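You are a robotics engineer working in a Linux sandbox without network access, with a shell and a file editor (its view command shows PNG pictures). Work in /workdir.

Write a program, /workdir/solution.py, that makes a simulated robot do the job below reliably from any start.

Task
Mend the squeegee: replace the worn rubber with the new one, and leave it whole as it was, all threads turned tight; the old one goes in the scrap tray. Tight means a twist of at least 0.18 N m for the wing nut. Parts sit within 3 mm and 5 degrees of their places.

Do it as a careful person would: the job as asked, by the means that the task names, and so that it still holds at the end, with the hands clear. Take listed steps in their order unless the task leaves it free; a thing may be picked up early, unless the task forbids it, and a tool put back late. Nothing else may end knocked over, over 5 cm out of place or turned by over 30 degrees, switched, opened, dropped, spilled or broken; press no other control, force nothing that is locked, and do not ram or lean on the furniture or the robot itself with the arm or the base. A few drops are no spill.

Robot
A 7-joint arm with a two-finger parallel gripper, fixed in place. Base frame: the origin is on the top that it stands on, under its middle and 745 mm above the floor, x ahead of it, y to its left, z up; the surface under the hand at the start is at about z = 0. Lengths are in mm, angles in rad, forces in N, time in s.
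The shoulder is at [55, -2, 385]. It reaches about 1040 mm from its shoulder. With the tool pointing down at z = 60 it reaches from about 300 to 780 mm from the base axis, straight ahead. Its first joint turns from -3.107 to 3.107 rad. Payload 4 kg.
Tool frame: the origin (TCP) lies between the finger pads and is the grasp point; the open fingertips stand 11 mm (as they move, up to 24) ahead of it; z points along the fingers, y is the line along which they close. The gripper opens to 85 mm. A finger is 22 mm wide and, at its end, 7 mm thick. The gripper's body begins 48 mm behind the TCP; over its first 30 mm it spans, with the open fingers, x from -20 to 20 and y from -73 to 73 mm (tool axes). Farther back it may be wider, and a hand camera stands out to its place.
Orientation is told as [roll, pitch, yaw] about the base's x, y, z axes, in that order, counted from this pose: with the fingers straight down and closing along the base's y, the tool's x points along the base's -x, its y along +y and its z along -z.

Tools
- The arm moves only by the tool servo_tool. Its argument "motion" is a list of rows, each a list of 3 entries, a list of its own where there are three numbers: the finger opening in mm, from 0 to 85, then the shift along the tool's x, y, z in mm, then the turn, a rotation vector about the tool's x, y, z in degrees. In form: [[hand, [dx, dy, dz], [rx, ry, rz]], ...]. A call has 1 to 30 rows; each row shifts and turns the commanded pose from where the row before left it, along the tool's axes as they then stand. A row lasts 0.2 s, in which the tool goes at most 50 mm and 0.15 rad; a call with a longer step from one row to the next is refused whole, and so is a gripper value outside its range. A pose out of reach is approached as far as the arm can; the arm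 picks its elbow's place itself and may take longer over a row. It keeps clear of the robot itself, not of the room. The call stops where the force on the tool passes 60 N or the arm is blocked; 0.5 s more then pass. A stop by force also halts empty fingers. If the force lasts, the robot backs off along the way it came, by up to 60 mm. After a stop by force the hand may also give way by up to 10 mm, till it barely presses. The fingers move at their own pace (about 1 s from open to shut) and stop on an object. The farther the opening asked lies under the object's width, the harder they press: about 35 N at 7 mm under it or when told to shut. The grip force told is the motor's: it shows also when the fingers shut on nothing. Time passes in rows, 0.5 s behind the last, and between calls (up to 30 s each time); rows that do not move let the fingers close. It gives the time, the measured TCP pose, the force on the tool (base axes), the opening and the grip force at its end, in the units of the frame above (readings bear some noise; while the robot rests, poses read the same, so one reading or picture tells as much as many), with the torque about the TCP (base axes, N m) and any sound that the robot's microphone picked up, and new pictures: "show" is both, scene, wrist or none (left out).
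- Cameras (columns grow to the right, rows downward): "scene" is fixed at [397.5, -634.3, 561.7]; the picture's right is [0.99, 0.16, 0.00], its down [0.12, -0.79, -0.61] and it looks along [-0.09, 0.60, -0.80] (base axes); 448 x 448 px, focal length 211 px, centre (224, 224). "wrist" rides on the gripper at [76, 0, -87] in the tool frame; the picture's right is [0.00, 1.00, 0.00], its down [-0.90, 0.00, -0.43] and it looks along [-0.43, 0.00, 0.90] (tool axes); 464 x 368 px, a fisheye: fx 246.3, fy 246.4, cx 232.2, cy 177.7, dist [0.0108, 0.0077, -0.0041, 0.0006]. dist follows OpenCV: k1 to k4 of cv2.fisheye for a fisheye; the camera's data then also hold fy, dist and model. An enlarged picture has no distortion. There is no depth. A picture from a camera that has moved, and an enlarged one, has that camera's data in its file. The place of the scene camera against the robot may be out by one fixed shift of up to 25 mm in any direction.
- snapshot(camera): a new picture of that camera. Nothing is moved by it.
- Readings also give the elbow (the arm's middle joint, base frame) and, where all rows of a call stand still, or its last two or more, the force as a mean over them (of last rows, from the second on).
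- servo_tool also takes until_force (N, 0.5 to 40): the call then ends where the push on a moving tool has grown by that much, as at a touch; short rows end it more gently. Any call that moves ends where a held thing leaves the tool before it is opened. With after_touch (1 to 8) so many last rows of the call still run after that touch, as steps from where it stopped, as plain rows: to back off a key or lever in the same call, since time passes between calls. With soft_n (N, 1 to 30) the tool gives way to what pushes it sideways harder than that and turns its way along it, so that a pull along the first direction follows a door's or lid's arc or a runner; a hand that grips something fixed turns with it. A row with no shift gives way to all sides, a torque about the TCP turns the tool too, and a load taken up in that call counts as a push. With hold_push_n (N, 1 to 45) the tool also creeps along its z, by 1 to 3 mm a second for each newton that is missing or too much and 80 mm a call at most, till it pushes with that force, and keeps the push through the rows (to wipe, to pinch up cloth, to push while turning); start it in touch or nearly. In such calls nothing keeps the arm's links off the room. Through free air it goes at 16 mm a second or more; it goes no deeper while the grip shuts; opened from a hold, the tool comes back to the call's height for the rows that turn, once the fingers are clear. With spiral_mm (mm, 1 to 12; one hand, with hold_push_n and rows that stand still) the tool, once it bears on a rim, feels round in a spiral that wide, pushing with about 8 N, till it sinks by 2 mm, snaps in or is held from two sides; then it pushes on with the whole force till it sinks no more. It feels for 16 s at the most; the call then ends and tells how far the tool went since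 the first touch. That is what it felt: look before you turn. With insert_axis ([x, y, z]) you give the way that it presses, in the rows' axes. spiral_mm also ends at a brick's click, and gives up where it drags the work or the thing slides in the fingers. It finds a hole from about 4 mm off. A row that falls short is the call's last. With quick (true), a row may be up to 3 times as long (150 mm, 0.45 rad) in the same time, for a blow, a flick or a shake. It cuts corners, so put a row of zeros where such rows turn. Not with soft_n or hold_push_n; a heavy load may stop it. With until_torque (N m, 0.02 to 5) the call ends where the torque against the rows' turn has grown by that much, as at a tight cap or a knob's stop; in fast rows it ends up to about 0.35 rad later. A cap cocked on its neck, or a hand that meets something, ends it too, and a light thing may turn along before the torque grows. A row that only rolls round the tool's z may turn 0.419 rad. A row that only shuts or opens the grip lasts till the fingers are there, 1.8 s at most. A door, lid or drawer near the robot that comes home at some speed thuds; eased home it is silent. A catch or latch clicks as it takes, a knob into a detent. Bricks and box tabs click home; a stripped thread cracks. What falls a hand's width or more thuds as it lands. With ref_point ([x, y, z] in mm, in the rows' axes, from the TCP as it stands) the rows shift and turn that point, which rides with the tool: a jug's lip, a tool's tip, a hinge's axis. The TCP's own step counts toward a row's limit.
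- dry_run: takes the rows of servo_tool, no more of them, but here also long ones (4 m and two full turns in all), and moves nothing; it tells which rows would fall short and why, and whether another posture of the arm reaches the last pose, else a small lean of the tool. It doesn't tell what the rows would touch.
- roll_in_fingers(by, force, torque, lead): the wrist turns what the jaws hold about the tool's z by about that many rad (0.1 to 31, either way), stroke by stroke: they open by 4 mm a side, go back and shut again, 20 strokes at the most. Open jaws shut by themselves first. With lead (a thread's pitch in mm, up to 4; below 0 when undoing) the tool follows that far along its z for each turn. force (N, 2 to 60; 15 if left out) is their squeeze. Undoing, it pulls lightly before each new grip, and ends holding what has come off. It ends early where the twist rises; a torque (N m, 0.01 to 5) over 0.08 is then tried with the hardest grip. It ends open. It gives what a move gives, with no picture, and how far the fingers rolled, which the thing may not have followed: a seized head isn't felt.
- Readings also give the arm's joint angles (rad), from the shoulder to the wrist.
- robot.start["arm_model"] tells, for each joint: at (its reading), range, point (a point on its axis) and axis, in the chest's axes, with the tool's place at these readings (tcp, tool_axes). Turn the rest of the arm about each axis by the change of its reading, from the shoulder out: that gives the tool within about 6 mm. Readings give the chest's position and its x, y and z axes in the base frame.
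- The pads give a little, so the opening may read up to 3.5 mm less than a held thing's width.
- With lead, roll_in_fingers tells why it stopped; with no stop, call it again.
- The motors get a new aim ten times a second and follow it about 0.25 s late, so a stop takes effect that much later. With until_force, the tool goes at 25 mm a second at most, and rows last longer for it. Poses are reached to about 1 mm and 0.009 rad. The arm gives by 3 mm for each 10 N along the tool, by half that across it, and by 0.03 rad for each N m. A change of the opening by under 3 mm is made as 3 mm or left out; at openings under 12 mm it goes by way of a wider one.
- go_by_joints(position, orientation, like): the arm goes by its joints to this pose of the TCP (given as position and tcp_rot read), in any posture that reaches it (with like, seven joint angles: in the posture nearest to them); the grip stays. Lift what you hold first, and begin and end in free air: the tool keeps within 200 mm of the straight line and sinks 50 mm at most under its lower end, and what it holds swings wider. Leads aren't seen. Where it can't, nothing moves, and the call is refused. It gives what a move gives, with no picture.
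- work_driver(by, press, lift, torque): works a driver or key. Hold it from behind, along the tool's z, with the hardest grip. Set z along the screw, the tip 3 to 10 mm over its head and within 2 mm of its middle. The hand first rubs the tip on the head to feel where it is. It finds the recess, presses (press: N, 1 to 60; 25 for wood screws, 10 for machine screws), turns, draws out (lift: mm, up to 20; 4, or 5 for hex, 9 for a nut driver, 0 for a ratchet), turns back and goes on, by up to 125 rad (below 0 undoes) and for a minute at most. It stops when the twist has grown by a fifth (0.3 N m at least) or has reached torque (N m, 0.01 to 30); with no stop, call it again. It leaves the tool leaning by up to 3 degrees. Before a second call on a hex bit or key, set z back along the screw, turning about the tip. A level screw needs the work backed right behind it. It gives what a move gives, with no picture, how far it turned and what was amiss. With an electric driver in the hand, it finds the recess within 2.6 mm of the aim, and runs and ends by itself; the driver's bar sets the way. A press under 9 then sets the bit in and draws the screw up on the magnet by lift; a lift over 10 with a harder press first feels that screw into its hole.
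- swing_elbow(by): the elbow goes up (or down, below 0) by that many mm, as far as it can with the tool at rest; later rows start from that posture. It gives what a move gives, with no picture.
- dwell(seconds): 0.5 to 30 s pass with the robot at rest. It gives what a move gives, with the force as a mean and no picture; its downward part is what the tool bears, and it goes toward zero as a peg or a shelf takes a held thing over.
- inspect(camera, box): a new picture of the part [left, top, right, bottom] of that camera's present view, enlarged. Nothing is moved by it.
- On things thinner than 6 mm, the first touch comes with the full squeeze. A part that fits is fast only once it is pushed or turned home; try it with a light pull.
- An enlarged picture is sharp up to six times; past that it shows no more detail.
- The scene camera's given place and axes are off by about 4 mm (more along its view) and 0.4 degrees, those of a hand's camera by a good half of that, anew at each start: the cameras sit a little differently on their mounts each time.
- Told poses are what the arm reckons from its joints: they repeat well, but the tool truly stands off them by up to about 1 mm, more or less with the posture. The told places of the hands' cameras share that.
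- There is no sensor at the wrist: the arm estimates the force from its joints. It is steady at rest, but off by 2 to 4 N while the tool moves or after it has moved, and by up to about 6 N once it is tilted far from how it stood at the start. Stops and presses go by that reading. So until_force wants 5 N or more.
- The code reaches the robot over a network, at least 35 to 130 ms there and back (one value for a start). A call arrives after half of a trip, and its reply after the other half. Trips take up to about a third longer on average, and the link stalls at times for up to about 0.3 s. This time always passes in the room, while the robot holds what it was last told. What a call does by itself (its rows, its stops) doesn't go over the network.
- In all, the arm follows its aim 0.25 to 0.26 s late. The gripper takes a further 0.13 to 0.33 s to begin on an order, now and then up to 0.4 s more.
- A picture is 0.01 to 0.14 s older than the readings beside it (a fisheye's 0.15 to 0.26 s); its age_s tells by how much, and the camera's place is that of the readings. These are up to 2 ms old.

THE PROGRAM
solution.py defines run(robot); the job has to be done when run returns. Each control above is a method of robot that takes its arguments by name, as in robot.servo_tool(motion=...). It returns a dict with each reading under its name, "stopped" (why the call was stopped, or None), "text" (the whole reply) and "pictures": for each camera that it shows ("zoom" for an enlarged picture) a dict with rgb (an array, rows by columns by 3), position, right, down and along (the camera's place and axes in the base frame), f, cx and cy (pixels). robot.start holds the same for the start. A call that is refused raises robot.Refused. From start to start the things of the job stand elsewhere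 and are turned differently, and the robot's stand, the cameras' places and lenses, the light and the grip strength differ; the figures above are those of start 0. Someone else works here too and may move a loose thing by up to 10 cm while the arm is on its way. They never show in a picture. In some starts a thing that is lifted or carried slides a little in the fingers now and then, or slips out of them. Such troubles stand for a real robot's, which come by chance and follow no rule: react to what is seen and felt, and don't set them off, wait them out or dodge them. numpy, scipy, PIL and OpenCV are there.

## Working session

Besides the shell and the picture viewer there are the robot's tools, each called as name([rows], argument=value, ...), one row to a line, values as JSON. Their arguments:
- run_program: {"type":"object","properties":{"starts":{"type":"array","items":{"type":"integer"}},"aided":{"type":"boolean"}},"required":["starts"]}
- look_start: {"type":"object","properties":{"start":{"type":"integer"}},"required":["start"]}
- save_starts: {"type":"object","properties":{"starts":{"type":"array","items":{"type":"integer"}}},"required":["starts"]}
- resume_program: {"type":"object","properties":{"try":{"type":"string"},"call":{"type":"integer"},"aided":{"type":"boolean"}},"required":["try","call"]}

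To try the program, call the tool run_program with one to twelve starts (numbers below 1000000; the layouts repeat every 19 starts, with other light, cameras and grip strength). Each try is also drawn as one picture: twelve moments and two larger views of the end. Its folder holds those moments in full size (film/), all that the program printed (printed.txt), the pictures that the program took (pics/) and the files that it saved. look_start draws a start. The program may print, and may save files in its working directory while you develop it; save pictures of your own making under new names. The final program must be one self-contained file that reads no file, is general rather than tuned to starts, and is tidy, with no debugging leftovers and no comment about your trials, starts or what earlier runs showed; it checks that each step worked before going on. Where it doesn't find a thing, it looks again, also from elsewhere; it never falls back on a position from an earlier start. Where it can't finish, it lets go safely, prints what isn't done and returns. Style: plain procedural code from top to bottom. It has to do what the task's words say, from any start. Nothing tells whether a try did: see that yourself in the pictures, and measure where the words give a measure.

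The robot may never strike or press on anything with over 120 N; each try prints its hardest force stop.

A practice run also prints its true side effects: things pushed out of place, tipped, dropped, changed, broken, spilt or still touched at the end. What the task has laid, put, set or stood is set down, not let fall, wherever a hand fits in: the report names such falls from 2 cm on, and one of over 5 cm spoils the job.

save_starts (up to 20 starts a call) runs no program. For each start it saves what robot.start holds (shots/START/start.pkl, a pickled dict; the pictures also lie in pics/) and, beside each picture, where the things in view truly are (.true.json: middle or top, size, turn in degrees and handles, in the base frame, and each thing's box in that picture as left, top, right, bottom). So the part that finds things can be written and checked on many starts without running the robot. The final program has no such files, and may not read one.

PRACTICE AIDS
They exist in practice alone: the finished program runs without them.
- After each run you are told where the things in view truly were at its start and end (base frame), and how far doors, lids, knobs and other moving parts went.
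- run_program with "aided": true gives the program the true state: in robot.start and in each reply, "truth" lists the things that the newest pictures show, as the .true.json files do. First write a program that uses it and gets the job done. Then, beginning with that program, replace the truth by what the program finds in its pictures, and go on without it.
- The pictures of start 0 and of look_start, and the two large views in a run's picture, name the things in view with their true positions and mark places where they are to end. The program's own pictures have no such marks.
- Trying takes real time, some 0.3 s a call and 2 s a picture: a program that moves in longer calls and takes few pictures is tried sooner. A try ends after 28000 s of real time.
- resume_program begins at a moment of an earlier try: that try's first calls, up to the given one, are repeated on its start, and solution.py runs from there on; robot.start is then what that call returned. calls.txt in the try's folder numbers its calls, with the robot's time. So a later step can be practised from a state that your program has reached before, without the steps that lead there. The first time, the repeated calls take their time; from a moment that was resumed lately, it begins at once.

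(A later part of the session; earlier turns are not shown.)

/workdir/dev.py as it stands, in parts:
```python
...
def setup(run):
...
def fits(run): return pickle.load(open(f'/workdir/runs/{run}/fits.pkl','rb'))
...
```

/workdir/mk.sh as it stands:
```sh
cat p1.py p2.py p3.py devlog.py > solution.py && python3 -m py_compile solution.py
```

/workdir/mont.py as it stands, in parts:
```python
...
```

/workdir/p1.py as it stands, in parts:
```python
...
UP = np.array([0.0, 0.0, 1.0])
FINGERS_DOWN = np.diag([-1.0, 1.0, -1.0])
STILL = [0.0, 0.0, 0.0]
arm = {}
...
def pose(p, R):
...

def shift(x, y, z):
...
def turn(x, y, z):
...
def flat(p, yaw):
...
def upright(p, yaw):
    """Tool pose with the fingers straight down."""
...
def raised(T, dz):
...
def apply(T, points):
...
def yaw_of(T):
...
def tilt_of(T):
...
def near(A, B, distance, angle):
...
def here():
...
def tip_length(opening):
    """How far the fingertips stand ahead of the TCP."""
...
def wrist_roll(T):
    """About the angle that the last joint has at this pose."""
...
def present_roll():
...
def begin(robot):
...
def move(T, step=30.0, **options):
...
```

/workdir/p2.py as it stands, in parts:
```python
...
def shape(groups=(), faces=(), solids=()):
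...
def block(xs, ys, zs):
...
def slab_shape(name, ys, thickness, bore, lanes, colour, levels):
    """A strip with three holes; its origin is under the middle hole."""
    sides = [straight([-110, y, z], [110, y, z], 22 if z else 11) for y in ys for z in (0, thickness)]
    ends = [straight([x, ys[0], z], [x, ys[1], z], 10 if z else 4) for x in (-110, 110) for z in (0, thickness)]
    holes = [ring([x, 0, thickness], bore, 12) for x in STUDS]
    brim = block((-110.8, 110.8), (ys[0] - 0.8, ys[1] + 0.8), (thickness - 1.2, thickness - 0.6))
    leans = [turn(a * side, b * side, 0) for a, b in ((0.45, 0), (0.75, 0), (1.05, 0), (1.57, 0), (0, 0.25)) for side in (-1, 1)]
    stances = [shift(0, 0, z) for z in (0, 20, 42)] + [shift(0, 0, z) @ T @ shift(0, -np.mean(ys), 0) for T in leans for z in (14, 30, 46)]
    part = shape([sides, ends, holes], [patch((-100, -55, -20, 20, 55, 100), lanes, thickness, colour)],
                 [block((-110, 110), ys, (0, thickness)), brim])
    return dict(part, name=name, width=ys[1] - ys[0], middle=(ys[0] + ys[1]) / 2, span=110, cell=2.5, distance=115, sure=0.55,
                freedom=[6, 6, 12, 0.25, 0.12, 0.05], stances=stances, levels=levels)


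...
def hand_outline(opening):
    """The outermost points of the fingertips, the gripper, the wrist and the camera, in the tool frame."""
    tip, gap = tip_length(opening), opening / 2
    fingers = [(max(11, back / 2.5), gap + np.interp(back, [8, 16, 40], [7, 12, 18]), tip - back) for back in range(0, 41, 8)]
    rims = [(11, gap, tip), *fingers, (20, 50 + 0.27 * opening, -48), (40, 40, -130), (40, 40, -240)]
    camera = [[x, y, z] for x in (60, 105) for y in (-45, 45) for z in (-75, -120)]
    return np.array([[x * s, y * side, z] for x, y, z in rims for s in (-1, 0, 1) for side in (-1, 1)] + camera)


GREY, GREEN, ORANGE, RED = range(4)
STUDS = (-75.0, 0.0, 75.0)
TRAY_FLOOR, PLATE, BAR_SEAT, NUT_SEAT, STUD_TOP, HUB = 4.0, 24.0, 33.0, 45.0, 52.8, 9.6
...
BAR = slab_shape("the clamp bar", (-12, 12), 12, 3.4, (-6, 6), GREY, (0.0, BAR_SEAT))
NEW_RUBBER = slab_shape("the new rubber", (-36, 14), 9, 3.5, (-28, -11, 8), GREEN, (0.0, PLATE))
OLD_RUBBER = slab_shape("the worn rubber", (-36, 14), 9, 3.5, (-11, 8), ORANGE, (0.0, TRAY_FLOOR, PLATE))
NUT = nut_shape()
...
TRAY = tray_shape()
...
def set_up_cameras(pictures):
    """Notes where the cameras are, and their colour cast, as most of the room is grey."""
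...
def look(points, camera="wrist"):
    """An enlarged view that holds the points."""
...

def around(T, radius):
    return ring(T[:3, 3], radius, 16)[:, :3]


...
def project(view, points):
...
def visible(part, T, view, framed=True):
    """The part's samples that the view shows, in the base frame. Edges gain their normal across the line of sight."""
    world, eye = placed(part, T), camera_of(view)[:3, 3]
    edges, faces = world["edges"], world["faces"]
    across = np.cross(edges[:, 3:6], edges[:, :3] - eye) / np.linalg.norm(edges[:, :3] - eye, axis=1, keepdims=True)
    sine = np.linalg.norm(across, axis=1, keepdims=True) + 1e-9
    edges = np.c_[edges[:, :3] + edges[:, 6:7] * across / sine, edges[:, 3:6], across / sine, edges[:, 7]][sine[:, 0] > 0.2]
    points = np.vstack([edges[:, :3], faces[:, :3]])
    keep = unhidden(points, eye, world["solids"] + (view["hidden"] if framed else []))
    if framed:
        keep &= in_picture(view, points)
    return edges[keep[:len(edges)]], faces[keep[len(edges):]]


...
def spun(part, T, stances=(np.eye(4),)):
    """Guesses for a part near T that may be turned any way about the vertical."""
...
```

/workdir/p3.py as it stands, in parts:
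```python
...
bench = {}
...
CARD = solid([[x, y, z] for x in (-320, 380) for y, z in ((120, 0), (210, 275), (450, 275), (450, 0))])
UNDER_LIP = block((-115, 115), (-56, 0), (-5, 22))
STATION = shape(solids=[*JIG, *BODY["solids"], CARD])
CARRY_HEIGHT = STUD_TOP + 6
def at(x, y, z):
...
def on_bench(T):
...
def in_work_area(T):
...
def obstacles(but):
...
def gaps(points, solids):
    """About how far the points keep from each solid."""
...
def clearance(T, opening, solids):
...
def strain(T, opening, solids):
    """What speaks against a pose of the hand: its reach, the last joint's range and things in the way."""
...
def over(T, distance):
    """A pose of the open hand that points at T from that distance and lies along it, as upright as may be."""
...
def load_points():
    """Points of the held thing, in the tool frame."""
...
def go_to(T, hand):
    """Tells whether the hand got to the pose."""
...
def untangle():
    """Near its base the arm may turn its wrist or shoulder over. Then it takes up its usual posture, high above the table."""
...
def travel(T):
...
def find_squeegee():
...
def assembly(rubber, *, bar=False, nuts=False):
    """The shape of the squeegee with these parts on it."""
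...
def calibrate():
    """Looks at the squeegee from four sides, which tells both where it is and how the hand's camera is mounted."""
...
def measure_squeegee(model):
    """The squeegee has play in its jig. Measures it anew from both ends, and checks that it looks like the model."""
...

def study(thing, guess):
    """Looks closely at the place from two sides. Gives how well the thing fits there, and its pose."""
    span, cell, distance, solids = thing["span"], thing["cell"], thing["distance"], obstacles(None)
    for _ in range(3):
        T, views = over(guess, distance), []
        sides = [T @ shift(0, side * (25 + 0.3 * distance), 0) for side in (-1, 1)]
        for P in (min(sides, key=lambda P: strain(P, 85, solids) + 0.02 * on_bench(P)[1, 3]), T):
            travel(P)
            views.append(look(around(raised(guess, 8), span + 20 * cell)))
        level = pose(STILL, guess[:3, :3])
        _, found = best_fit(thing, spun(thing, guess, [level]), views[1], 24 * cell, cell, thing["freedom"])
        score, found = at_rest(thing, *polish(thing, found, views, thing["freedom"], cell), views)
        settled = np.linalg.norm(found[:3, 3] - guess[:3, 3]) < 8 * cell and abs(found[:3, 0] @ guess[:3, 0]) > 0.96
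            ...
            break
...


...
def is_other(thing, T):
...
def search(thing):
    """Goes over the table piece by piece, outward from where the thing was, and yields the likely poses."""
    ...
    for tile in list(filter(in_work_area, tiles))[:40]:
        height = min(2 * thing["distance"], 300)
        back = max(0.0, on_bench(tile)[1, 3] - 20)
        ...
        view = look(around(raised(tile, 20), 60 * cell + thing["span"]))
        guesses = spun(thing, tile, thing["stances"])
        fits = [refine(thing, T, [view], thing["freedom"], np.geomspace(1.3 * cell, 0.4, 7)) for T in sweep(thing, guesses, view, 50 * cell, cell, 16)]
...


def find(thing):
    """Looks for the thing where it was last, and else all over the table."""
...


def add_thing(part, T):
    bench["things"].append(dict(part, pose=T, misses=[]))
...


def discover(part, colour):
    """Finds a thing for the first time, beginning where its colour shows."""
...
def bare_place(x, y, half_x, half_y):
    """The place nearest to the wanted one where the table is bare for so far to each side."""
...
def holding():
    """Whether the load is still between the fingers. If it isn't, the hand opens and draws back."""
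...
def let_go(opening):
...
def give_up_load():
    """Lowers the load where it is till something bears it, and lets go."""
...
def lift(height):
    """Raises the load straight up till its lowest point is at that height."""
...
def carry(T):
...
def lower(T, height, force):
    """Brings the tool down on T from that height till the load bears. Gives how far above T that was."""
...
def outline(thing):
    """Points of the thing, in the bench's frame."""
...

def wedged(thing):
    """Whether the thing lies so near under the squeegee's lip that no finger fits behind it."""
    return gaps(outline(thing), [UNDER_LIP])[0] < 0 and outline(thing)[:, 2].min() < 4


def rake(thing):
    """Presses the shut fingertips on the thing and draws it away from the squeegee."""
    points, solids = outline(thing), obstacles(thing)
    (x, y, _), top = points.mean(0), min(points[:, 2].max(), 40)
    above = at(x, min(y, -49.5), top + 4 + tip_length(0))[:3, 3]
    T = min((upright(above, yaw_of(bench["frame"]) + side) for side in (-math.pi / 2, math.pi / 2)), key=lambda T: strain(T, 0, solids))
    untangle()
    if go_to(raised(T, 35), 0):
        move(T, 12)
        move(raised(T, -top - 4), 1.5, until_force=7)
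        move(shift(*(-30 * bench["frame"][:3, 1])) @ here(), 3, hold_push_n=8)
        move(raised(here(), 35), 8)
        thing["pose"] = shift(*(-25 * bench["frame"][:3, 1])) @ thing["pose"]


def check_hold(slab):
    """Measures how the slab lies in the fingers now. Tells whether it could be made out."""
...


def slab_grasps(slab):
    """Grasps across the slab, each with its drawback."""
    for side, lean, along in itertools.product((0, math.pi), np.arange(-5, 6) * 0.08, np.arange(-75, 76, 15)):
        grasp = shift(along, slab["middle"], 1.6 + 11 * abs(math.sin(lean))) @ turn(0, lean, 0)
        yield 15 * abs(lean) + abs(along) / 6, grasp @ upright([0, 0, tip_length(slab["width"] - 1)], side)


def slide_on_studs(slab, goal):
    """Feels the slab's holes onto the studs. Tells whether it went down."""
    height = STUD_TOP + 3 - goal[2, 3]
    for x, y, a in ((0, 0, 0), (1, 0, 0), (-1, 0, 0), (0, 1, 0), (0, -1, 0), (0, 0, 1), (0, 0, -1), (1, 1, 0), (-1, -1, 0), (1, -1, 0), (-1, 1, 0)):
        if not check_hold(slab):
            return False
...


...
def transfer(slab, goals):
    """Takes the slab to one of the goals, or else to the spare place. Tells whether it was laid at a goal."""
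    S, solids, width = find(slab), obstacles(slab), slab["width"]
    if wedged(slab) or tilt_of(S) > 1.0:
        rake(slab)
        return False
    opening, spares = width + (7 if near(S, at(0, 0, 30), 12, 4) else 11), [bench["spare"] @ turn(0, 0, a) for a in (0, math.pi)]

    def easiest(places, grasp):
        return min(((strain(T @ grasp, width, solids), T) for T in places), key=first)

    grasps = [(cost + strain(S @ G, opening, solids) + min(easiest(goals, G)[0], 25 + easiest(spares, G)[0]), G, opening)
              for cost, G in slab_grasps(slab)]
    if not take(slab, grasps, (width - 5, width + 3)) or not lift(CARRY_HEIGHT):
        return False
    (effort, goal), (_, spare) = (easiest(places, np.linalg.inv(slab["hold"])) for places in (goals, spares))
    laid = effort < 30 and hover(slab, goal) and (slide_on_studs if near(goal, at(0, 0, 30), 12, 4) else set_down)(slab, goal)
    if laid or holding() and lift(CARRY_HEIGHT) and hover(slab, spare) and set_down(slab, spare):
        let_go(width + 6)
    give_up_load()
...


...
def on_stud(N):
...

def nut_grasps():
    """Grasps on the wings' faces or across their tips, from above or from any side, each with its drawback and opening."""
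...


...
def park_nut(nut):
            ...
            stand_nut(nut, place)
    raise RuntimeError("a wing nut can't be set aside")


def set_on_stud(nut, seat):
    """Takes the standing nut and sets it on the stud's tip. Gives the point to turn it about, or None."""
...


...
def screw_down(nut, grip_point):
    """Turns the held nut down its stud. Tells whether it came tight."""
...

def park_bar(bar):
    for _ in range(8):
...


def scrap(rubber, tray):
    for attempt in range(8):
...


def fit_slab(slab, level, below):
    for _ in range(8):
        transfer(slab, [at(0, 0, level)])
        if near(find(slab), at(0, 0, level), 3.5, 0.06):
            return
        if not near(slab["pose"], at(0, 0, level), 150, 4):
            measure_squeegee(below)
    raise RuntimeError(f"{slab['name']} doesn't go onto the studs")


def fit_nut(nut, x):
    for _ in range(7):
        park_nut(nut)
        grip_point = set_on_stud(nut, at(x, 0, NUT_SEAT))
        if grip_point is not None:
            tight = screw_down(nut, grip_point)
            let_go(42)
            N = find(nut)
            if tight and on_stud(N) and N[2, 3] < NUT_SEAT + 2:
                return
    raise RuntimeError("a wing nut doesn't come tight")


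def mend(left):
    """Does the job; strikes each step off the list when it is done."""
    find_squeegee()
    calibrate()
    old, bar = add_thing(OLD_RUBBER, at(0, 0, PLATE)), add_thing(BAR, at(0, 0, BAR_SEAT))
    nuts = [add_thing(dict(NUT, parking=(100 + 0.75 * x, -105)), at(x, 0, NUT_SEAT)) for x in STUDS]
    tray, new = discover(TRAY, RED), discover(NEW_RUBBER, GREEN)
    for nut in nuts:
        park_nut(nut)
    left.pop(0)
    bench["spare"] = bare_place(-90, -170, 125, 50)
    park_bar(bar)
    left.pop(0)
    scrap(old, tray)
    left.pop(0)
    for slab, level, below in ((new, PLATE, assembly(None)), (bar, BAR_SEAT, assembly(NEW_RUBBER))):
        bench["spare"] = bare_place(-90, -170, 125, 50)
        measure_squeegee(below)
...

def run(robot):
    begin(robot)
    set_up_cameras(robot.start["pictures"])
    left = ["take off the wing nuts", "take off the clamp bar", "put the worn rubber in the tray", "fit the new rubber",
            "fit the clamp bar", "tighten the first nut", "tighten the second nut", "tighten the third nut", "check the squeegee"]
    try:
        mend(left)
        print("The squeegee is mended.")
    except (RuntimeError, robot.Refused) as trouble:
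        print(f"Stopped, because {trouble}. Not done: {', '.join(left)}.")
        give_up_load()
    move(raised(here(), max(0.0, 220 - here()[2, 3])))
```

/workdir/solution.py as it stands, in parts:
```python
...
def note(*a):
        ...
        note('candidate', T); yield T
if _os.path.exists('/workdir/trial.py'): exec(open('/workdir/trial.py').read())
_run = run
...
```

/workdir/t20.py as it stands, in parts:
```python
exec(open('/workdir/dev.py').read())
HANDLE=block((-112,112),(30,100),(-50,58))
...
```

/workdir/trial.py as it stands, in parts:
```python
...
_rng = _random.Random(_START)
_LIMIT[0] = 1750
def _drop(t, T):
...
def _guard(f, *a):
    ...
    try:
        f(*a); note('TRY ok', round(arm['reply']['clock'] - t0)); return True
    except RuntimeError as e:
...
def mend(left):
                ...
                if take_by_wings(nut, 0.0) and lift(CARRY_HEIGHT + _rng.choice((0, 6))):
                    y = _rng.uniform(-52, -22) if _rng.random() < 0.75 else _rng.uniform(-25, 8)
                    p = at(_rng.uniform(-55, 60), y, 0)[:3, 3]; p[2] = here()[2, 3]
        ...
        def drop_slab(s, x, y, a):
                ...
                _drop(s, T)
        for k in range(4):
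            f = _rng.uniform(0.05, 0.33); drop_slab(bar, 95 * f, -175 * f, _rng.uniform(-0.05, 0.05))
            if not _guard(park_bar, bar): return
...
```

```bash
cd /workdir && python3 - <<'EOF'
def sub(s,a,b):
    assert s.count(a)==1,(s.count(a),a); return s.replace(a,b)
def between(s,a,b,new):
    i=s.index(a); j=s.index(b,i); return s[:i]+new+s[j:]
s=open('p2.py').read()
s=sub(s,"((0.45, 0), (0.75, 0), (1.05, 0), (1.57, 0), (0, 0.25))","((0.45, 0), (0.75, 0), (1.57, 0), (0, 0.25))")
s=sub(s,'''    points = np.vstack([edges[:, :3], faces[:, :3]])
''','''    faces = faces[(eye - faces[:, :3]) @ T[:3, 2] > 0.3 * np.linalg.norm(eye - faces[:, :3], axis=1)]
    points = np.vstack([edges[:, :3], faces[:, :3]])
''')
s=sub(s,"(20, 50 + 0.27 * opening, -48), (40, 40, -130), (40, 40, -240)]","(20, 50 + 0.27 * opening, -48), *((40, 40, z) for z in (-85, -130, -240))]")
s=sub(s,'''def around(T, radius):''','''def dyed(view, points):
    """The view with red and blue swapped within the outline of the points."""
    mask = cv2.fillConvexPoly(np.zeros(view["rgb"].shape[:2], np.uint8), cv2.convexHull(np.clip(project(view, points), -9999, 9999).astype(np.int32)), 1)
    return dict(view, rgb=np.where(mask[..., None], view["rgb"][..., ::-1], view["rgb"]))


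def around(T, radius):''')
open('p2.py','w').write(s)

s=open('p3.py').read()
s=sub(s,'''UNDER_LIP = block((-115, 115), (-56, 0), (-5, 22))
''','''HANDLE = list(itertools.product((-115, 115), (28, 100), (PLATE, 52)))
''')
s=between(s,'def study(thing, guess):','        level = pose(STILL','''def look_around(T, radius):
    """An enlarged view of the place. The handle is dyed in it, so that it isn't taken for the worn rubber."""
    return dyed(look(around(T, radius)), apply(bench["frame"], HANDLE))


def study(thing, guess):
    """Looks closely at the place from two sides; from the front if the thing leans or lies close by the squeegee.

    Gives how well the thing fits there, and its pose."""
    span, cell, distance, solids = thing["span"], thing["cell"], thing["distance"], obstacles(None)
    for _ in range(3):
        x, y, z = on_bench(guess)[:3, 3]
        from_front = tilt_of(guess) > 0.3 or abs(x) < 140 and -65 < y < 0 and z < 15
        T, views = over(at(x, y - 0.6 * distance, z) if from_front else guess, distance), []
        sides = [T @ shift(0, side * (25 + 0.3 * distance), 0) for side in (-1, 1)]
        for P in (min(sides, key=lambda P: strain(P, 85, solids) + 0.02 * on_bench(P)[1, 3]), T):
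            travel(P)
            views.append(look_around(raised(guess, 8), span + 20 * cell))
''')
s=between(s,'''        height = min(2 * thing["distance"], 300)''','''        guesses = spun(thing, tile''','''        x, y, _ = on_bench(tile)[:3, 3]
        travel(over(at(x, min(y, -160), 0), 260))
        view = look_around(raised(tile, 20), 60 * cell + thing["span"])
''')
s=between(s,'def find(thing):','def add_thing','''def locate(thing):
    """Looks for the thing where it was last, and else all over the table. Tells whether it was found."""
    for guess in itertools.chain([thing["pose"]], search(thing)):
        score, T = study(thing, guess)
        if score > thing["sure"] and T[2, 3] > -8 and in_work_area(T) and not is_other(thing, T):
            alike_both_ways = thing.get("middle") == 0
            thing["pose"] = T @ turn(0, 0, math.pi) if alike_both_ways and T[:3, 0] @ thing["pose"][:3, 0] < 0 else T
            return True
    return False


def find(thing):
    if not locate(thing):
        raise RuntimeError(f"{thing['name']} can't be found")
    return thing["pose"]


''')
s=between(s,'def wedged(thing):','def check_hold','''def wedged(thing):
    """Whether the thing lies on the table with a part of it under the squeegee's lip."""
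    points = apply(thing["pose"], thing["edges"][:, :3])
    return points[:, 2].min() < 5 and gaps(points * [1, 1, 0] + (PLATE + 5) * UP, obstacles(thing)).min() < 3 and tilt_of(thing["pose"]) % 3.0 < 9


def rake(slab):
    """Presses the shut fingertips on the slab and draws it away from the squeegee, or tips it if it stands on edge."""
    points, solids = outline(slab), obstacles(slab)
    (x, y, _), top = points.mean(0), points[:, 2].max()
    above = at(x, min(y, -49.5) if top < BAR_SEAT else y, top + 6 + tip_length(0))[:3, 3]
    T = min((upright(above, yaw_of(bench["frame"]) + side) for side in (-math.pi / 2, math.pi / 2)), key=lambda T: strain(T, 0, solids))
    untangle()
    if go_to(raised(T, 35), 0):
        move(T, 2, until_force=7) or move(raised(T, -16), 1.5, until_force=7)
        move(shift(*(-30 * bench["frame"][:3, 1])) @ here(), 3, hold_push_n=8)
        move(raised(here(), 35), 8)
        slab["pose"] = shift(*(-25 * bench["frame"][:3, 1])) @ slab["pose"]


''')
open('p3.py','w').write(s)
EOF
```

```text
(no output)
```

```bash
cd /workdir && cat > ed.py <<'EOF'
def sub(s,a,b):
    assert s.count(a)==1,(s.count(a),a); return s.replace(a,b)
def between(s,a,b,new):
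    assert s.count(a)==1,(s.count(a),a)
    i=s.index(a); j=s.index(b,i); return s[:i]+new+s[j:]
EOF
python3 - <<'EOF'
from ed import *
s=open('p3.py').read()
s=sub(s,'''    return points[:, 2].min() < 5 and gaps(points * [1, 1, 0] + (PLATE + 5) * UP, obstacles(thing)).min() < 3 and tilt_of(thing["pose"]) % 3.0 < 9
''','''    return points[:, 2].max() < PLATE + 6 and gaps(points * [1, 1, 0] + (PLATE + 6) * UP, obstacles(thing)).min() < 3
''')
s=sub(s,'''top + 6 + tip_length(0))[:3, 3]''','''top + tip_length(0))[:3, 3]''')
s=sub(s,'''    if go_to(raised(T, 35), 0):
        move(T, 12)
        move(raised(T, -top - 4), 1.5, until_force=7)
'''.replace("        move(T, 12)\n        move(raised(T, -top - 4), 1.5, until_force=7)\n","        move(T, 2, until_force=7) or move(raised(T, -16), 1.5, until_force=7)\n"),'''    if go_to(raised(T, 40), 0):
        move(raised(T, 12), 12)
        move(raised(T, -10), 1.5, until_force=7)
''')
s=between(s,'def slab_grasps(slab):','def slide_on_studs','''def slab_grasps(slab):
    """Grasps across the slab, each with its drawback. If the slab leans, the fingers may stand steeper than its sides."""
    slope = slab["pose"][2, 1]
    low_edge = -math.copysign(slab["width"] / 2, slope)
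    slants = list(itertools.product((0, 0.12, 0.24, 0.36, 0.48), (1.6, 5.0))) if abs(slope) > 0.3 else [(0, 1.6)]
    for side, lean, along, (roll, rise) in itertools.product((0, math.pi), np.arange(-5, 6) * 0.08, np.arange(-75, 76, 15), slants):
        edge = shift(along, slab["middle"] + low_edge, rise + 11 * abs(math.sin(lean)))
        grasp = edge @ turn(-math.copysign(roll, slope), 0, 0) @ shift(0, -low_edge, 0) @ turn(0, lean, 0)
        yield 15 * abs(lean) + abs(along) / 6 + 8 * roll + rise, grasp @ upright([0, 0, tip_length(slab["width"] - 1)], side)


''')
s=between(s,'''    if wedged(slab) or tilt_of(S) > 1.0:''','''    (effort, goal), (_, spare)''','''    opening, spares = width + (7 if near(S, at(0, 0, 30), 12, 4) else 11), [bench["spare"] @ turn(0, 0, a) for a in (0, math.pi)]

    def easiest(places, grasp):
        return min(((strain(T @ grasp, width, solids), T) for T in places), key=first)

    grasps = [(cost + strain(S @ G, opening, solids) + min(easiest(goals, G)[0], 25 + easiest(spares, G)[0]), G, opening)
              for cost, G in slab_grasps(slab) if clearance(S @ G, opening, solids) > -2.5]
    if not grasps or wedged(slab) or tilt_of(S) > 1.1:
        rake(slab)
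        return False
    if not take(slab, grasps, (width - 5, width + 3)) or not lift(CARRY_HEIGHT):
        return False
''')
s=between(s,'def nut_grasps():','def set_on_stud','''def nut_grasps(nut):
    """Poses of the hand on the wings' faces or across their tips, from any side, and last for a pinch on whatever shows.

    Each comes with its drawback and opening. The farther the hand is from the nut's axis, the harder the nut is to stand up."""
    for quarter, angle, roll, aside, height in itertools.product(range(4), np.arange(32) * 0.1, (0, -0.18, 0.18), (0, -4, 4, -8, 8), (12, 14.5)):
        tips = quarter % 2
        if tips or angle < 1.2 and not roll:
            grasp = flat([0, 0, height], quarter * math.pi / 2) @ turn(0, angle, 0) @ turn(roll, 0, 0) @ upright([aside, 0, 20 if tips else 24], 0)
            drawback = 6 * angle + 25 * (angle > 1.55) + 8 * abs(roll) + 5 * tips + abs(aside) + height
            yield drawback, nut["pose"] @ grasp, 43 if tips else 14
    low, high = outline(nut).min(0), outline(nut).max(0)
    for side, back in itertools.product((-math.pi / 2, math.pi / 2), np.arange(0, (high[1] - low[1]) / 2 + 8.5)):
        middle = at((low[0] + high[0]) / 2, (low[1] + high[1]) / 2 - back, low[2] + tip_length(0))[:3, 3]
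        yield 90 + back, upright(middle, yaw_of(bench["frame"]) + side), 48


def pick_up_nut(nut):
    """Takes a loose nut however it lies, and draws it out from under the squeegee's lip."""
    solids, grasps, way_out = obstacles(nut), [], shift(*(UP - 25 * bench["frame"][:3, 1])) if wedged(nut) else np.eye(4)
    for drawback, T, opening in nut_grasps(nut):
        lean, sunk = math.pi - tilt_of(T), max(0.0, 1 - apply(T, hand_outline(opening))[:, 2].min())
        if lean < 0.75 and sunk < 3 and clearance(raised(T, sunk), opening, solids) > -1:
            drawback += 60 * max(0.0, lean - 0.5) + 5 * sunk + 3 * strain(raised(T, sunk), opening, solids)
            grasps.append((drawback, np.linalg.inv(nut["pose"]) @ raised(T, sunk), opening))
    if not grasps or not take(nut, grasps, (2.0, 40.0)):
        return False
    move(way_out @ here(), 4)
    return holding() and lift(nut["pose"][2, 3] + 20)


def stand_nut(nut, place):
    """Sets the held nut down as upright as the hand can lean; it leans any way but over the squeegee."""
    lean, solids, options = min(math.pi - tilt_of(nut["hold"]), 1.08), obstacles(nut), []
    for yaw in np.arange(-6, 6 if lean < 0.4 else 1) * math.pi / 6:
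        T = flat(STILL, yaw_of(bench["frame"]) + yaw) @ turn(0, lean, 0) @ upright(STILL, 0)
        points = apply(T, load_points())
        T[:3, 3] = place[:3, 3] - [*points[:, :2].mean(0), points[:, 2].min()]
        options.append((strain(T, nut["gripped"] + 12, solids) + 3 * lean * abs(wrist_roll(T)) + abs(wrist_roll(T) - present_roll()), T))
    T = min(options, key=first)[1]
    if carry(raised(T, 34)) and lower(T, 6 + 6 * lean, 6) < 10 and holding():
        let_go(nut["gripped"] + 14)
        nut["pose"] = flat(place[:3, 3], yaw_of(nut["pose"]))
    give_up_load()


def park_nut(nut):
    """Sees to it that the nut stands free on the table, wherever it is now. Tells whether it could be found and reached."""
    for _ in range(9):
        if not locate(nut):
            break
        x, y, z = on_bench(nut["pose"])[:3, 3]
        if tilt_of(nut["pose"]) < 0.15 and abs(z) < 3 and not (abs(x) < 165 and y > -70):
            return True
        room = 24 if tilt_of(nut["pose"]) < 0.5 else 45
        place = bare_place(*nut["parking"], room, room)
        if locate(nut) and (unscrew if on_stud(nut["pose"]) else pick_up_nut)(nut):
            stand_nut(nut, place)
    if on_stud(nut["pose"]):
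        raise RuntimeError("a wing nut doesn't come off")
    return False


''')
s=between(s,'def park_bar(bar):','def scrap','''def park_slab(slab, x, y):
    for _ in range(8):
        bench["spare"] = bare_place(-90, -170, 125, 50)
        transfer(slab, [bare_place(x, y, 125, slab["width"] / 2 + 20) @ shift(0, -slab["middle"], 0)])
        S = find(slab)
        if S[2, 3] < 4 and tilt_of(S) < 0.08 and outline(slab)[:, 1].max() < -56:
            return
    raise RuntimeError(f"{slab['name']} can't be set aside")


''')
s=between(s,'def fit_slab(slab, level, below):','def run(robot):','''def fit_slab(slab, level, below):
    bench["spare"] = bare_place(-90, -170, 125, 50)
    measure_squeegee(below)
    for _ in range(8):
        transfer(slab, [at(0, 0, level)])
        if near(find(slab), at(0, 0, level), 3.5, 0.06):
            return
        if not near(slab["pose"], at(0, 0, level), 150, 4):
            measure_squeegee(below)
    raise RuntimeError(f"{slab['name']} doesn't go onto the studs")


def fit_nut(nut, x):
    """Screws the nut tight on the stud. Gives False if the nut gets out of reach."""
    for _ in range(7):
        if not park_nut(nut):
            return False
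        grip_point = set_on_stud(nut, at(x, 0, NUT_SEAT))
        if grip_point is not None:
            tight = screw_down(nut, grip_point)
            let_go(42)
            if locate(nut) and tight and on_stud(nut["pose"]) and nut["pose"][2, 3] < NUT_SEAT + 2:
                return True
    raise RuntimeError("a wing nut doesn't come tight")


STEPS = ["take off the wing nuts", "take off the clamp bar", "put the worn rubber in the tray",
         "fit the new rubber", "fit the clamp bar", "screw the wing nuts tight", "check the squeegee"]


def mend(done):
    """Does the job and counts the steps. A nut that strays under the rubber or behind the bar is fetched while these are off."""
    find_squeegee()
    calibrate()
    old, bar = add_thing(OLD_RUBBER, at(0, 0, PLATE)), add_thing(BAR, at(0, 0, BAR_SEAT))
    nuts = [add_thing(dict(NUT, parking=(100 + 0.75 * x, -105)), at(x, 0, NUT_SEAT)) for x in STUDS]
    tray, new = discover(TRAY, RED), discover(NEW_RUBBER, GREEN)
    strays = [nut for nut in nuts if not park_nut(nut)]
    done["steps"] = 1
    park_slab(bar, 95, -175)
    done["steps"] = 2
    scrap(old, tray)
    for _ in range(3):
        done["steps"] = 3
        if not all(park_nut(nut) for nut in strays):
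            break
        fit_slab(new, PLATE, assembly(None))
        done["steps"] = 4
        fit_slab(bar, BAR_SEAT, assembly(NEW_RUBBER))
        done["steps"] = 5
        if all(fit_nut(nut, x) for nut, x in zip(nuts, STUDS)):
            done["steps"] = 6
            measure_squeegee(assembly(NEW_RUBBER, bar=True, nuts=True))
            return
        done["steps"] = 3
        strays = [nut for nut in nuts if not park_nut(nut)]
        park_slab(bar, 95, -175)
        park_slab(new, -170, -170)
    raise RuntimeError("a wing nut can't be found or reached")


''')
s=s[:s.index('def run(robot):')]+'''def run(robot):
    begin(robot)
    set_up_cameras(robot.start["pictures"])
    done = {"steps": 0}
    try:
        mend(done)
        print("The squeegee is mended.")
    except (RuntimeError, robot.Refused) as trouble:
        print(f"Stopped, because {trouble}. Not done: {', '.join(STEPS[done['steps']:])}.")
        give_up_load()
    move(raised(here(), max(0.0, 220 - here()[2, 3])))
'''
open('p3.py','w').write(s)
EOF
cat > t18.py <<'EOF'
exec(open('/workdir/dev.py').read())
def put(T):
    e=Rotation.from_matrix(T[:3,:3]@FINGERS_DOWN.T).as_euler('xyz')
    arm['reply']=dict(arm['reply'],position=T[:3,3],tcp_rot=e)
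got={}
def take(thing,grasps,widths):
    c,G,op=min(grasps,key=first); T=thing['pose']@G
    P=apply(np.linalg.inv(G),[[16.8,0,11.9],[16.2,0,16.5],[-16.8,0,11.9],[-16.2,0,16.5]])
    print('   n',len(grasps),'cost %.0f op %d lean %.2f hold %.2f clear %.1f'%(c,op,math.pi-tilt_of(T),math.pi-tilt_of(G),clearance(T,op,obstacles(thing))),'tips x',P[:,0].round(0),'depth',(23-P[:,2]).round(1)); return False
for run in ('013_start114','013_start122','013_start123'):
    setup(run); Fs=fits(run)
    N=[f for f in Fs if f['part']=='a wing nut' and f['q']>0.55 and len(f['calls'])==2]
    bench.update(frame=N[0]['frame'],things=[]); add_thing(OLD_RUBBER,at(0,0,24)); add_thing(BAR,at(0,0,33)); nut=add_thing(NUT,np.eye(4))
    seen=[]
    for f in N:
        T=f['T']; B=on_bench(T)
        if any(near(T,s,6,0.2) for s in seen) or on_stud(T) or tilt_of(T)<0.1 and (B[1,3]<-70 or B[2,3]>30): continue
        seen.append(T); nut['pose']=T
        print('q %.2f'%f['q'],B[:3,3].round(),'yaw %.0f tilt %.0f'%(math.degrees(yaw_of(B)),math.degrees(tilt_of(T))),'wedged',wedged(nut),end='')
        t0=time.time(); pick_up_nut(nut); print(end='' if 1 else '')
print(time.time()-t0)
EOF
python3 t18.py
```

```text
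q 0.79 [ 56. -47.   1.] yaw -10 tilt 1 wedged False   n 176 cost 25 op 43 lean 0.02 hold 0.00 clear 2.2 tips x [-8. -8. -8. -8.] depth [2.9 7.5 2.9 7.5]
q 0.86 [ 55. -56.  10.] yaw 0 tilt 114 wedged False   n 153 cost 34 op 43 lean 0.50 hold 1.50 clear 2.0 tips x [ 8. 12.  8. 12.] depth [3.  3.3 3.  3.3]
q 0.79 [  37. -112.   10.] yaw -149 tilt 115 wedged False   n 146 cost 74 op 43 lean 0.11 hold 1.90 clear 1.4 tips x [-0.  4. -0.  4.] depth [3.  1.5 3.  1.5]
q 0.83 [ 113. -103.   10.] yaw 100 tilt 115 wedged False   n 168 cost 34 op 43 lean 0.51 hold 1.50 clear 1.5 tips x [ 8. 12.  8. 12.] depth [3.  3.3 3.  3.3]
q 0.81 [  50. -105.    7.] yaw 99 tilt 98 wedged False   n 145 cost 30 op 43 lean 0.21 hold 1.50 clear 1.0 tips x [0. 5. 0. 5.] depth [ 5.5  5.7 -0.6 -0.1]
q 0.55 [  50. -108.   13.] yaw 100 tilt 98 wedged False   n 400 cost 25 op 43 lean 0.42 hold 1.30 clear 1.7 tips x [-0.  4. -0.  4.] depth [3.  4.2 3.  4.2]
q 0.78 [-37. -96.   8.] yaw 53 tilt 97 wedged False   n 224 cost 27 op 43 lean 0.30 hold 1.40 clear 1.6 tips x [-0.  4. -0.  4.] depth [ 6.   6.7 -0.   0.9]
q 0.82 [ 57. -19.  43.] yaw 2 tilt 115 wedged False   n 162 cost 26 op 43 lean 0.51 hold 1.50 clear 1.2 tips x [-0.  4. -0.  4.] depth [3.  3.3 3.  3.3]
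q 0.78 [ 67. -48.   7.] yaw 62 tilt 99 wedged True   n 50 cost 90 op 48 lean 0.00 hold 1.72 clear 3.4 tips x [-15. -13.  14.  16.] depth [1.4 0.9 6.7 5.9]
q 0.79 [ 65. -55.   8.] yaw 61 tilt 96 wedged False   n 50 cost 90 op 48 lean 0.00 hold 1.67 clear 3.7 tips x [-15. -13.  14.  15.] depth [7.3 6.8 2.  1.6]
q 0.79 [ 64. -64.   8.] yaw 59 tilt 96 wedged False   n 149 cost 29 op 43 lean 0.27 hold 1.40 clear 1.2 tips x [-3.  2. -3.  2.] depth [ 5.6  6.2 -0.4  0.4]
q 0.79 [ 62. -71.  10.] yaw 65 tilt 114 wedged False   n 130 cost 34 op 43 lean 0.49 hold 1.50 clear 1.8 tips x [ 8. 12.  8. 12.] depth [3.  3.3 3.  3.3]
q 0.79 [-51. -48.   8.] yaw -70 tilt 97 wedged True   n 50 cost 90 op 48 lean 0.00 hold 1.69 clear 3.7 tips x [ 15.  16. -16. -14.] depth [7.4 6.7 1.5 1. ]
q 0.81 [-52. -52.   9.] yaw -70 tilt 95 wedged False   n 50 cost 90 op 48 lean 0.00 hold 1.66 clear 4.9 tips x [ 15.  16. -16. -14.] depth [2.4 2.  7.2 6.7]
q 0.81 [-59. -53.   9.] yaw -67 tilt 99 wedged False   n 50 cost 90 op 48 lean 0.00 hold 1.73 clear 3.8 tips x [ 15.  16. -16. -14.] depth [1.3 0.7 8.1 7.3]
q 0.81 [ 34. -39.  10.] yaw -40 tilt 101 wedged True   n 46 cost 90 op 48 lean 0.00 hold 1.77 clear 2.0 tips x [ 10.  13. -11.  -7.] depth [10.1  9.   1.4  0.7]
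q 0.69 [ 21. -30.   9.] yaw 14 tilt 102 wedged True   n 31 cost 75 op 43 lean 0.20 hold 1.60 clear -0.6 tips x [-2.  2. -2.  2.] depth [ 5.3  5.1 -0.7 -0.7]
q 0.76 [-17. -44.   0.] yaw 57 tilt 2 wedged True   n 65 cost 27 op 14 lean 0.43 hold 0.40 clear 1.0 tips x [23. 25. -8. -5.] depth [-7.6 -3.2  5.5  9.5]
q 0.72 [-17. -44.  -0.] yaw -123 tilt 1 wedged True   n 64 cost 29 op 14 lean 0.52 hold 0.50 clear 2.0 tips x [-7. -4. 23. 24.] depth [ 7.  10.7 -9.1 -4.8]
q 0.70 [-23. -42.   2.] yaw 48 tilt 21 wedged True   n 96 cost 21 op 14 lean 0.37 hold 0.00 clear 1.4 tips x [-25. -24.   9.   8.] depth [-1.1  3.5 -1.1  3.5]
q 0.83 [-17.  23.  24.] yaw 173 tilt 0 wedged Falseq 0.82 [-17.  23.  24.] yaw -7 tilt 0 wedged Falseq 0.59 [ 22. -45.   4.] yaw 88 tilt 8 wedged True   n 125 cost 16 op 14 lean 0.13 hold 0.00 clear 3.8 tips x [-21. -20.  13.  12.] depth [-1.1  3.5 -1.1  3.5]
q 0.58 [ 22. -43.   2.] yaw -89 tilt 11 wedged True   n 124 cost 16 op 14 lean 0.19 hold 0.00 clear 3.9 tips x [ 13.  12. -21. -20.] depth [-1.1  3.5 -1.1  3.5]
q 0.88 [-19. -42.  10.] yaw -4 tilt 114 wedged True   n 108 cost 34 op 43 lean 0.50 hold 1.50 clear 1.6 tips x [ 8. 12.  8. 12.] depth [3.  3.3 3.  3.3]
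q 0.80 [ 106. -106.    9.] yaw 78 tilt 114 wedged False   n 117 cost 40 op 43 lean 0.49 hold 1.50 clear 1.0 tips x [ 8. 13.  8. 13.] depth [2.  2.3 2.  2.3]
q 0.81 [  51. -106.    6.] yaw 98 tilt 98 wedged False   n 131 cost 36 op 43 lean 0.21 hold 1.50 clear 1.0 tips x [ 8. 12.  8. 12.] depth [ 6.   6.2 -0.1  0.4]
0.2457268238067627
```

```bash
cd /workdir && python3 - <<'EOF'
from ed import *
s=open('p3.py').read()
s=between(s,'''    for quarter, angle, roll, aside, height in''','''    low, high = outline(nut)''','''    for quarter, angle, aside, height in itertools.product(range(4), np.arange(32) * 0.1, (0, -4, 4, -8, 8), (12, 14.5)):
        tips = quarter % 2
        if tips or angle < 1.2:
            grasp = flat([0, 0, height], quarter * math.pi / 2) @ turn(0, angle, 0) @ upright([aside, 0, 20 if tips else 24], 0)
            yield 6 * angle + 25 * (angle > 1.55) + 5 * tips + abs(aside) + height, nut["pose"] @ grasp, 43 if tips else 14
''')
s=sub(s,"max(0.0, 1 - apply(T, hand_outline(opening))[:, 2].min())","max(0.0, 0.7 - apply(T, hand_outline(opening))[:, 2].min())")
s=sub(s,"lean < 0.75 and sunk < 3 and","lean < 0.75 and sunk < 4.5 and")
s=sub(s,"+ 5 * sunk +","+ 6 * sunk +")
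s=sub(s,"low[2] + tip_length(0))[:3, 3]\n        yield 90","low[2] + tip_length(48))[:3, 3]\n        yield 100")
open('p3.py','w').write(s)
EOF
python3 t18.py | cut -c1-200 | grep "tilt 9\|tilt 10"
```

```text
q 0.81 [  50. -105.    7.] yaw 99 tilt 98 wedged False   n 97 cost 58 op 43 lean 0.30 hold 1.50 clear 0.7 tips x [ 9. 13.  9. 13.] depth [-0.4 -0.  -0.4 -0. ]
q 0.55 [  50. -108.   13.] yaw 100 tilt 98 wedged False   n 194 cost 25 op 43 lean 0.42 hold 1.30 clear 1.7 tips x [-0.  4. -0.  4.] depth [3.  4.2 3.  4.2]
q 0.78 [-37. -96.   8.] yaw 53 tilt 97 wedged False   n 134 cost 44 op 43 lean 0.26 hold 1.50 clear 0.7 tips x [ 8. 13.  8. 13.] depth [1.8 2.2 1.8 2.2]
q 0.78 [ 67. -48.   7.] yaw 62 tilt 99 wedged True   n 50 cost 104 op 48 lean 0.00 hold 1.72 clear 0.7 tips x [-15. -13.  14.  16.] depth [4.1 3.6 9.4 8.6]
q 0.79 [ 65. -55.   8.] yaw 61 tilt 96 wedged False   n 50 cost 101 op 48 lean 0.00 hold 1.67 clear 0.9 tips x [-15. -13.  14.  15.] depth [10.2  9.6  4.8  4.4]
q 0.79 [ 64. -64.   8.] yaw 59 tilt 96 wedged False   n 121 cost 47 op 43 lean 0.25 hold 1.50 clear 0.7 tips x [4. 9. 4. 9.] depth [0.7 1.1 0.7 1.1]
q 0.79 [-51. -48.   8.] yaw -70 tilt 97 wedged True   n 50 cost 100 op 48 lean 0.00 hold 1.69 clear 1.3 tips x [ 15.  16. -16. -14.] depth [10.2  9.5  4.3  3.8]
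q 0.81 [-52. -52.   9.] yaw -70 tilt 95 wedged False   n 50 cost 100 op 48 lean 0.00 hold 1.66 clear 2.1 tips x [ 15.  16. -16. -14.] depth [ 5.2  4.9 10.   9.5]
q 0.81 [-59. -53.   9.] yaw -67 tilt 99 wedged False   n 50 cost 100 op 48 lean 0.00 hold 1.73 clear 1.0 tips x [ 15.  16. -16. -14.] depth [ 4.2  3.5 10.9 10.1]
q 0.81 [ 34. -39.  10.] yaw -40 tilt 101 wedged True   n 46 cost 102 op 48 lean 0.00 hold 1.77 clear 1.0 tips x [  8.  11. -13.  -9.] depth [12.9 11.9  4.3  3.5]
q 0.69 [ 21. -30.   9.] yaw 14 tilt 102 wedged True   n 44 cost 94 op 43 lean 0.25 hold 1.70 clear -0.4 tips x [-2.  2. -2.  2.] depth [-0.9 -1.5 -0.9 -1.5]
q 0.81 [  51. -106.    6.] yaw 98 tilt 98 wedged False   n 60 cost 81 op 43 lean 0.22 hold 1.70 clear 0.7 tips x [-0.  5. -0.  5.] depth [-1.1 -1.7 -1.1 -1.7]
```

```bash
cd /workdir && python3 - <<'EOF'
from ed import *
s=open('p3.py').read()
s=between(s,'''    for quarter, angle, aside, height in''','''    low, high = outline(nut)''','''    for quarter, angle, roll, aside, height in itertools.product(range(4), np.arange(32) * 0.1, (0, -0.18, 0.18), (0, -4, 4, -7, 7), (12, 14.5)):
        tips = quarter % 2
        if tips or angle < 1.2 and not roll:
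            way_in = flat([0, 0, height], quarter * math.pi / 2) @ turn(0, angle, 0) @ turn(roll, 0, 0)
            drawback = 6 * angle + 25 * (angle > 1.55) + 20 * abs(roll) + 5 * tips + abs(aside) + height
            yield drawback, nut["pose"] @ way_in @ upright([aside, 0, 20 - 16 * abs(roll) if tips else 24], 0), 43 if tips else 14
''')
open('p3.py','w').write(s)
EOF
python3 t18.py | cut -c1-200 | grep "tilt 9\|tilt 1[01]"
```

```text
q 0.86 [ 55. -56.  10.] yaw 0 tilt 114 wedged False   n 158 cost 33 op 43 lean 0.50 hold 1.50 clear 1.5 tips x [ 7. 11.  7. 11.] depth [3.  3.3 3.  3.3]
q 0.79 [  37. -112.   10.] yaw -149 tilt 115 wedged False   n 142 cost 74 op 43 lean 0.11 hold 1.90 clear 1.4 tips x [-0.  4. -0.  4.] depth [3.  1.5 3.  1.5]
q 0.83 [ 113. -103.   10.] yaw 100 tilt 115 wedged False   n 166 cost 33 op 43 lean 0.51 hold 1.50 clear 1.0 tips x [ 7. 11.  7. 11.] depth [3.  3.3 3.  3.3]
q 0.81 [  50. -105.    7.] yaw 99 tilt 98 wedged False   n 170 cost 49 op 43 lean 0.21 hold 1.50 clear 0.7 tips x [ 7. 12.  7. 12.] depth [7.3 7.5 1.3 1.7]
q 0.55 [  50. -108.   13.] yaw 100 tilt 98 wedged False   n 397 cost 25 op 43 lean 0.42 hold 1.30 clear 1.7 tips x [-0.  4. -0.  4.] depth [3.  4.2 3.  4.2]
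q 0.78 [-37. -96.   8.] yaw 53 tilt 97 wedged False   n 248 cost 37 op 43 lean 0.20 hold 1.50 clear 1.0 tips x [ 7. 11.  7. 11.] depth [8.9 9.1 2.9 3.3]
q 0.82 [ 57. -19.  43.] yaw 2 tilt 115 wedged False   n 151 cost 26 op 43 lean 0.51 hold 1.50 clear 1.2 tips x [-0.  4. -0.  4.] depth [3.  3.3 3.  3.3]
q 0.78 [ 67. -48.   7.] yaw 62 tilt 99 wedged True   n 50 cost 104 op 48 lean 0.00 hold 1.72 clear 0.7 tips x [-15. -13.  14.  16.] depth [4.1 3.6 9.4 8.6]
q 0.79 [ 65. -55.   8.] yaw 61 tilt 96 wedged False   n 53 cost 75 op 43 lean 0.03 hold 1.70 clear -0.8 tips x [-3.  2. -3.  2.] depth [9.2 8.5 3.2 2.7]
q 0.79 [ 64. -64.   8.] yaw 59 tilt 96 wedged False   n 176 cost 42 op 43 lean 0.18 hold 1.50 clear 0.7 tips x [-2.  2. -2.  2.] depth [7.6 7.8 1.5 2. ]
q 0.79 [ 62. -71.  10.] yaw 65 tilt 114 wedged False   n 139 cost 33 op 43 lean 0.49 hold 1.50 clear 1.3 tips x [ 7. 11.  7. 11.] depth [3.  3.3 3.  3.3]
q 0.79 [-51. -48.   8.] yaw -70 tilt 97 wedged True   n 50 cost 100 op 48 lean 0.00 hold 1.69 clear 1.3 tips x [ 15.  16. -16. -14.] depth [10.2  9.5  4.3  3.8]
q 0.81 [-52. -52.   9.] yaw -70 tilt 95 wedged False   n 50 cost 100 op 48 lean 0.00 hold 1.66 clear 2.1 tips x [ 15.  16. -16. -14.] depth [ 5.2  4.9 10.   9.5]
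q 0.81 [-59. -53.   9.] yaw -67 tilt 99 wedged False   n 50 cost 100 op 48 lean 0.00 hold 1.73 clear 1.0 tips x [ 15.  16. -16. -14.] depth [ 4.2  3.5 10.9 10.1]
q 0.81 [ 34. -39.  10.] yaw -40 tilt 101 wedged True   n 46 cost 102 op 48 lean 0.00 hold 1.77 clear 1.0 tips x [  8.  11. -13.  -9.] depth [12.9 11.9  4.3  3.5]
q 0.69 [ 21. -30.   9.] yaw 14 tilt 102 wedged True   n 49 cost 94 op 43 lean 0.25 hold 1.70 clear -0.4 tips x [-2.  2. -2.  2.] depth [-0.9 -1.5 -0.9 -1.5]
q 0.58 [ 22. -43.   2.] yaw -89 tilt 11 wedged True   n 123 cost 16 op 14 lean 0.19 hold 0.00 clear 3.9 tips x [ 13.  12. -21. -20.] depth [-1.1  3.5 -1.1  3.5]
q 0.88 [-19. -42.  10.] yaw -4 tilt 114 wedged True   n 116 cost 33 op 43 lean 0.50 hold 1.50 clear 1.1 tips x [ 7. 11.  7. 11.] depth [3.  3.3 3.  3.3]
q 0.80 [ 106. -106.    9.] yaw 78 tilt 114 wedged False   n 148 cost 44 op 43 lean 0.49 hold 1.50 clear 0.7 tips x [ 8. 12.  8. 12.] depth [1.8 2.1 1.8 2.1]
q 0.81 [  51. -106.    6.] yaw 98 tilt 98 wedged False   n 120 cost 56 op 43 lean 0.21 hold 1.50 clear 0.7 tips x [ 7. 12.  7. 12.] depth [6.2 6.4 0.2 0.6]
```

```bash
cd /workdir && cat > t21.py <<'EOF'
exec(open('/workdir/dev.py').read())
def take(thing,grasps,widths):
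    c,G,op=min(grasps,key=first); T=thing['pose']@G
    P=apply(np.linalg.inv(G),[[G[0,3],y,z] for y in (-36,14) for z in (0,9)])
    print('   n',len(grasps),'cost %.0f op %d lean %.2f hold %.2f clear %.1f along %.0f'%(c,op,math.pi-tilt_of(T),math.pi-tilt_of(G),clearance(T,op,obstacles(thing)),G[0,3]),'y',P[:,1].round(0),'depth',(21-P[:,2]).round(1)); return False
def rake(s): print('rake')
def find(s): return s['pose']
for run,part in (('013_start209',OLD_RUBBER),('013_start220',NEW_RUBBER)):
    setup(run); Fs=fits(run)
    N=[f for f in Fs if f['part']==part['name'] and f['q']>0.55 and len(f['calls'])==2 and tilt_of(f['T'])>0.4]
    bench.update(frame=N[0]['frame'],things=[]); slab=add_thing(part,np.eye(4)); bench['spare']=at(-90,-170,0)
    for f in N[:3]:
        T=f['T']; B=on_bench(T); slab['pose']=T
        print('q %.2f'%f['q'],B[:3,3].round(),'yaw %.0f tilt %.0f'%(math.degrees(yaw_of(B)),math.degrees(tilt_of(T))),'wedged',wedged(slab),end='')
        t0=time.time(); transfer(slab,[at(320,11,4)] if part is OLD_RUBBER else [at(0,0,24)]); print(time.time()-t0)
EOF
python3 t21.py; cat tr.py
```

```text
q 0.91 [ 33. -17.  27.] yaw -0 tilt 47 wedged False   n 1084 cost 16 op 61 lean 0.70 hold 0.12 clear -2.4 along 0 y [ 24.  25. -25. -24.] depth [-5.   3.9  1.   9.9]
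1.3078992366790771
q 0.88 [ 33. -17.  27.] yaw -0 tilt 47 wedged False   n 1186 cost 16 op 61 lean 0.70 hold 0.12 clear -2.3 along 0 y [ 24.  25. -25. -24.] depth [-5.   3.9  1.   9.9]
1.3839943408966064
q 0.92 [ 33. -16.  27.] yaw -0 tilt 48 wedged False   n 1356 cost 15 op 61 lean 0.71 hold 0.12 clear -2.1 along 0 y [ 24.  25. -25. -24.] depth [-5.   3.9  1.   9.9]
1.5121006965637207
q 0.92 [-25. -26.  20.] yaw -0 tilt 33 wedged False   n 1190 cost 10 op 61 lean 0.58 hold 0.00 clear -0.6 along 0 y [ 25.  25. -25. -25.] depth [-5.  4. -5.  4.]
1.3633005619049072
q 0.92 [-25. -26.  19.] yaw -0 tilt 33 wedged False   n 1002 cost 11 op 61 lean 0.58 hold 0.00 clear -1.1 along 0 y [ 25.  25. -25. -25.] depth [-5.  4. -5.  4.]
1.229107141494751
q 0.95 [-25. -26.  19.] yaw -0 tilt 32 wedged False   n 1046 cost 9 op 61 lean 0.56 hold 0.00 clear -0.2 along 0 y [ 25.  25. -25. -25.] depth [-5.  4. -5.  4.]
1.2686998844146729
import re,glob,sys
for f in sorted(glob.glob('runs/%s_start*/notes.txt'%sys.argv[1])):
    print('==',f.split('/')[1]); cur=None
    for l in open(f):
        if 'FORCED' in l:
            if cur: print(' '.join(cur))
            cur=[l.split()[0],re.sub(r'.*DROP (a wing|the clamp|the) ','',l.strip()).replace(' rubber','')]
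        elif cur:
            if ' study ' in l and 'tray' not in l:
                m=re.search(r'= \((\S+) <(\S+) (\S+) (\S+) y(\S+) t(\S+)>\)(.*)',l); q=float(m[1])
                e=re.search(r'err \[(.*?)\]',l); err=max(abs(float(x)) for x in e[1].split(',')) if e else -1
                if q>0.5 and (not cur[-1].startswith('[') or not cur[-1].startswith('[%.0f,%.0f'%(float(m[2]),float(m[3])))): cur.append('[%.0f,%.0f,%.0f y%.0f t%.0f%s]'%(*[float(m[i]) for i in (2,3,4,5,6)],' WRONG' if err>3.5 else ''))
            elif 'SEARCH' in l: cur.append('S')
            elif '> rake' in l: cur.append('rake')
            elif ' take ' in l: cur.append('take' if '= True' in l else 'MISS')
            elif 'LOST' in l: cur.append('lost')
            elif 'untangle' in l: cur.append('U')
            elif 'TRY' in l:
                cur.append(l[l.index('TRY')+4:].strip())
                s=' '.join(cur); 
                if len(sys.argv)<3 or 'FAILED' in s or int(cur[-1].split()[-1])>int(sys.argv[2]): print(s[:520])
                else: print(cur[0],cur[-1],end='; ')
                cur=None
    if cur: print(' '.join(cur)[:520],'...')
```

```bash
cd /workdir && python3 - <<'EOF'
from ed import *
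s=open('trial.py').read()
s=sub(s,"        f(*a); note('TRY ok', round(arm['reply']['clock'] - t0)); return True","        ok = f(*a) is not False; note('TRY ok' if ok else 'TRY FAILED stray', round(arm['reply']['clock'] - t0)); return ok")
s=sub(s,"_rng.uniform(-52, -22) if _rng.random() < 0.75 else _rng.uniform(-25, 8)","_rng.uniform(-54, -36) if _rng.random() < 0.75 else _rng.uniform(-100, -50)")
s=between(s,"        for k in range(4):\n            f = _rng.uniform(0.05, 0.33)","        for k in range(4):\n            f = _rng.uniform(0.05, 0.5)","""        park_slab(bar, 95, -175)
        for k in range(5):
            drop_slab(old, _rng.uniform(10, 170), _rng.uniform(-4, 10), _rng.uniform(-0.15, 0.15))
            if not _guard(scrap, old, tray): return
""")
s=sub(s,"        for k in range(4):\n            f = _rng.uniform(0.05, 0.5)","        for k in range(8):\n            f = _rng.uniform(0.03, 0.4)")
s=sub(s,"_LIMIT[0] = 1750","_LIMIT[0] = 1700")
open('trial.py','w').write(s)
EOF
cp trial.py old/trial_hard.py; sh mk.sh; python3 -m pyflakes solution.py 2>/dev/null | head
```

```text
(no output)
```

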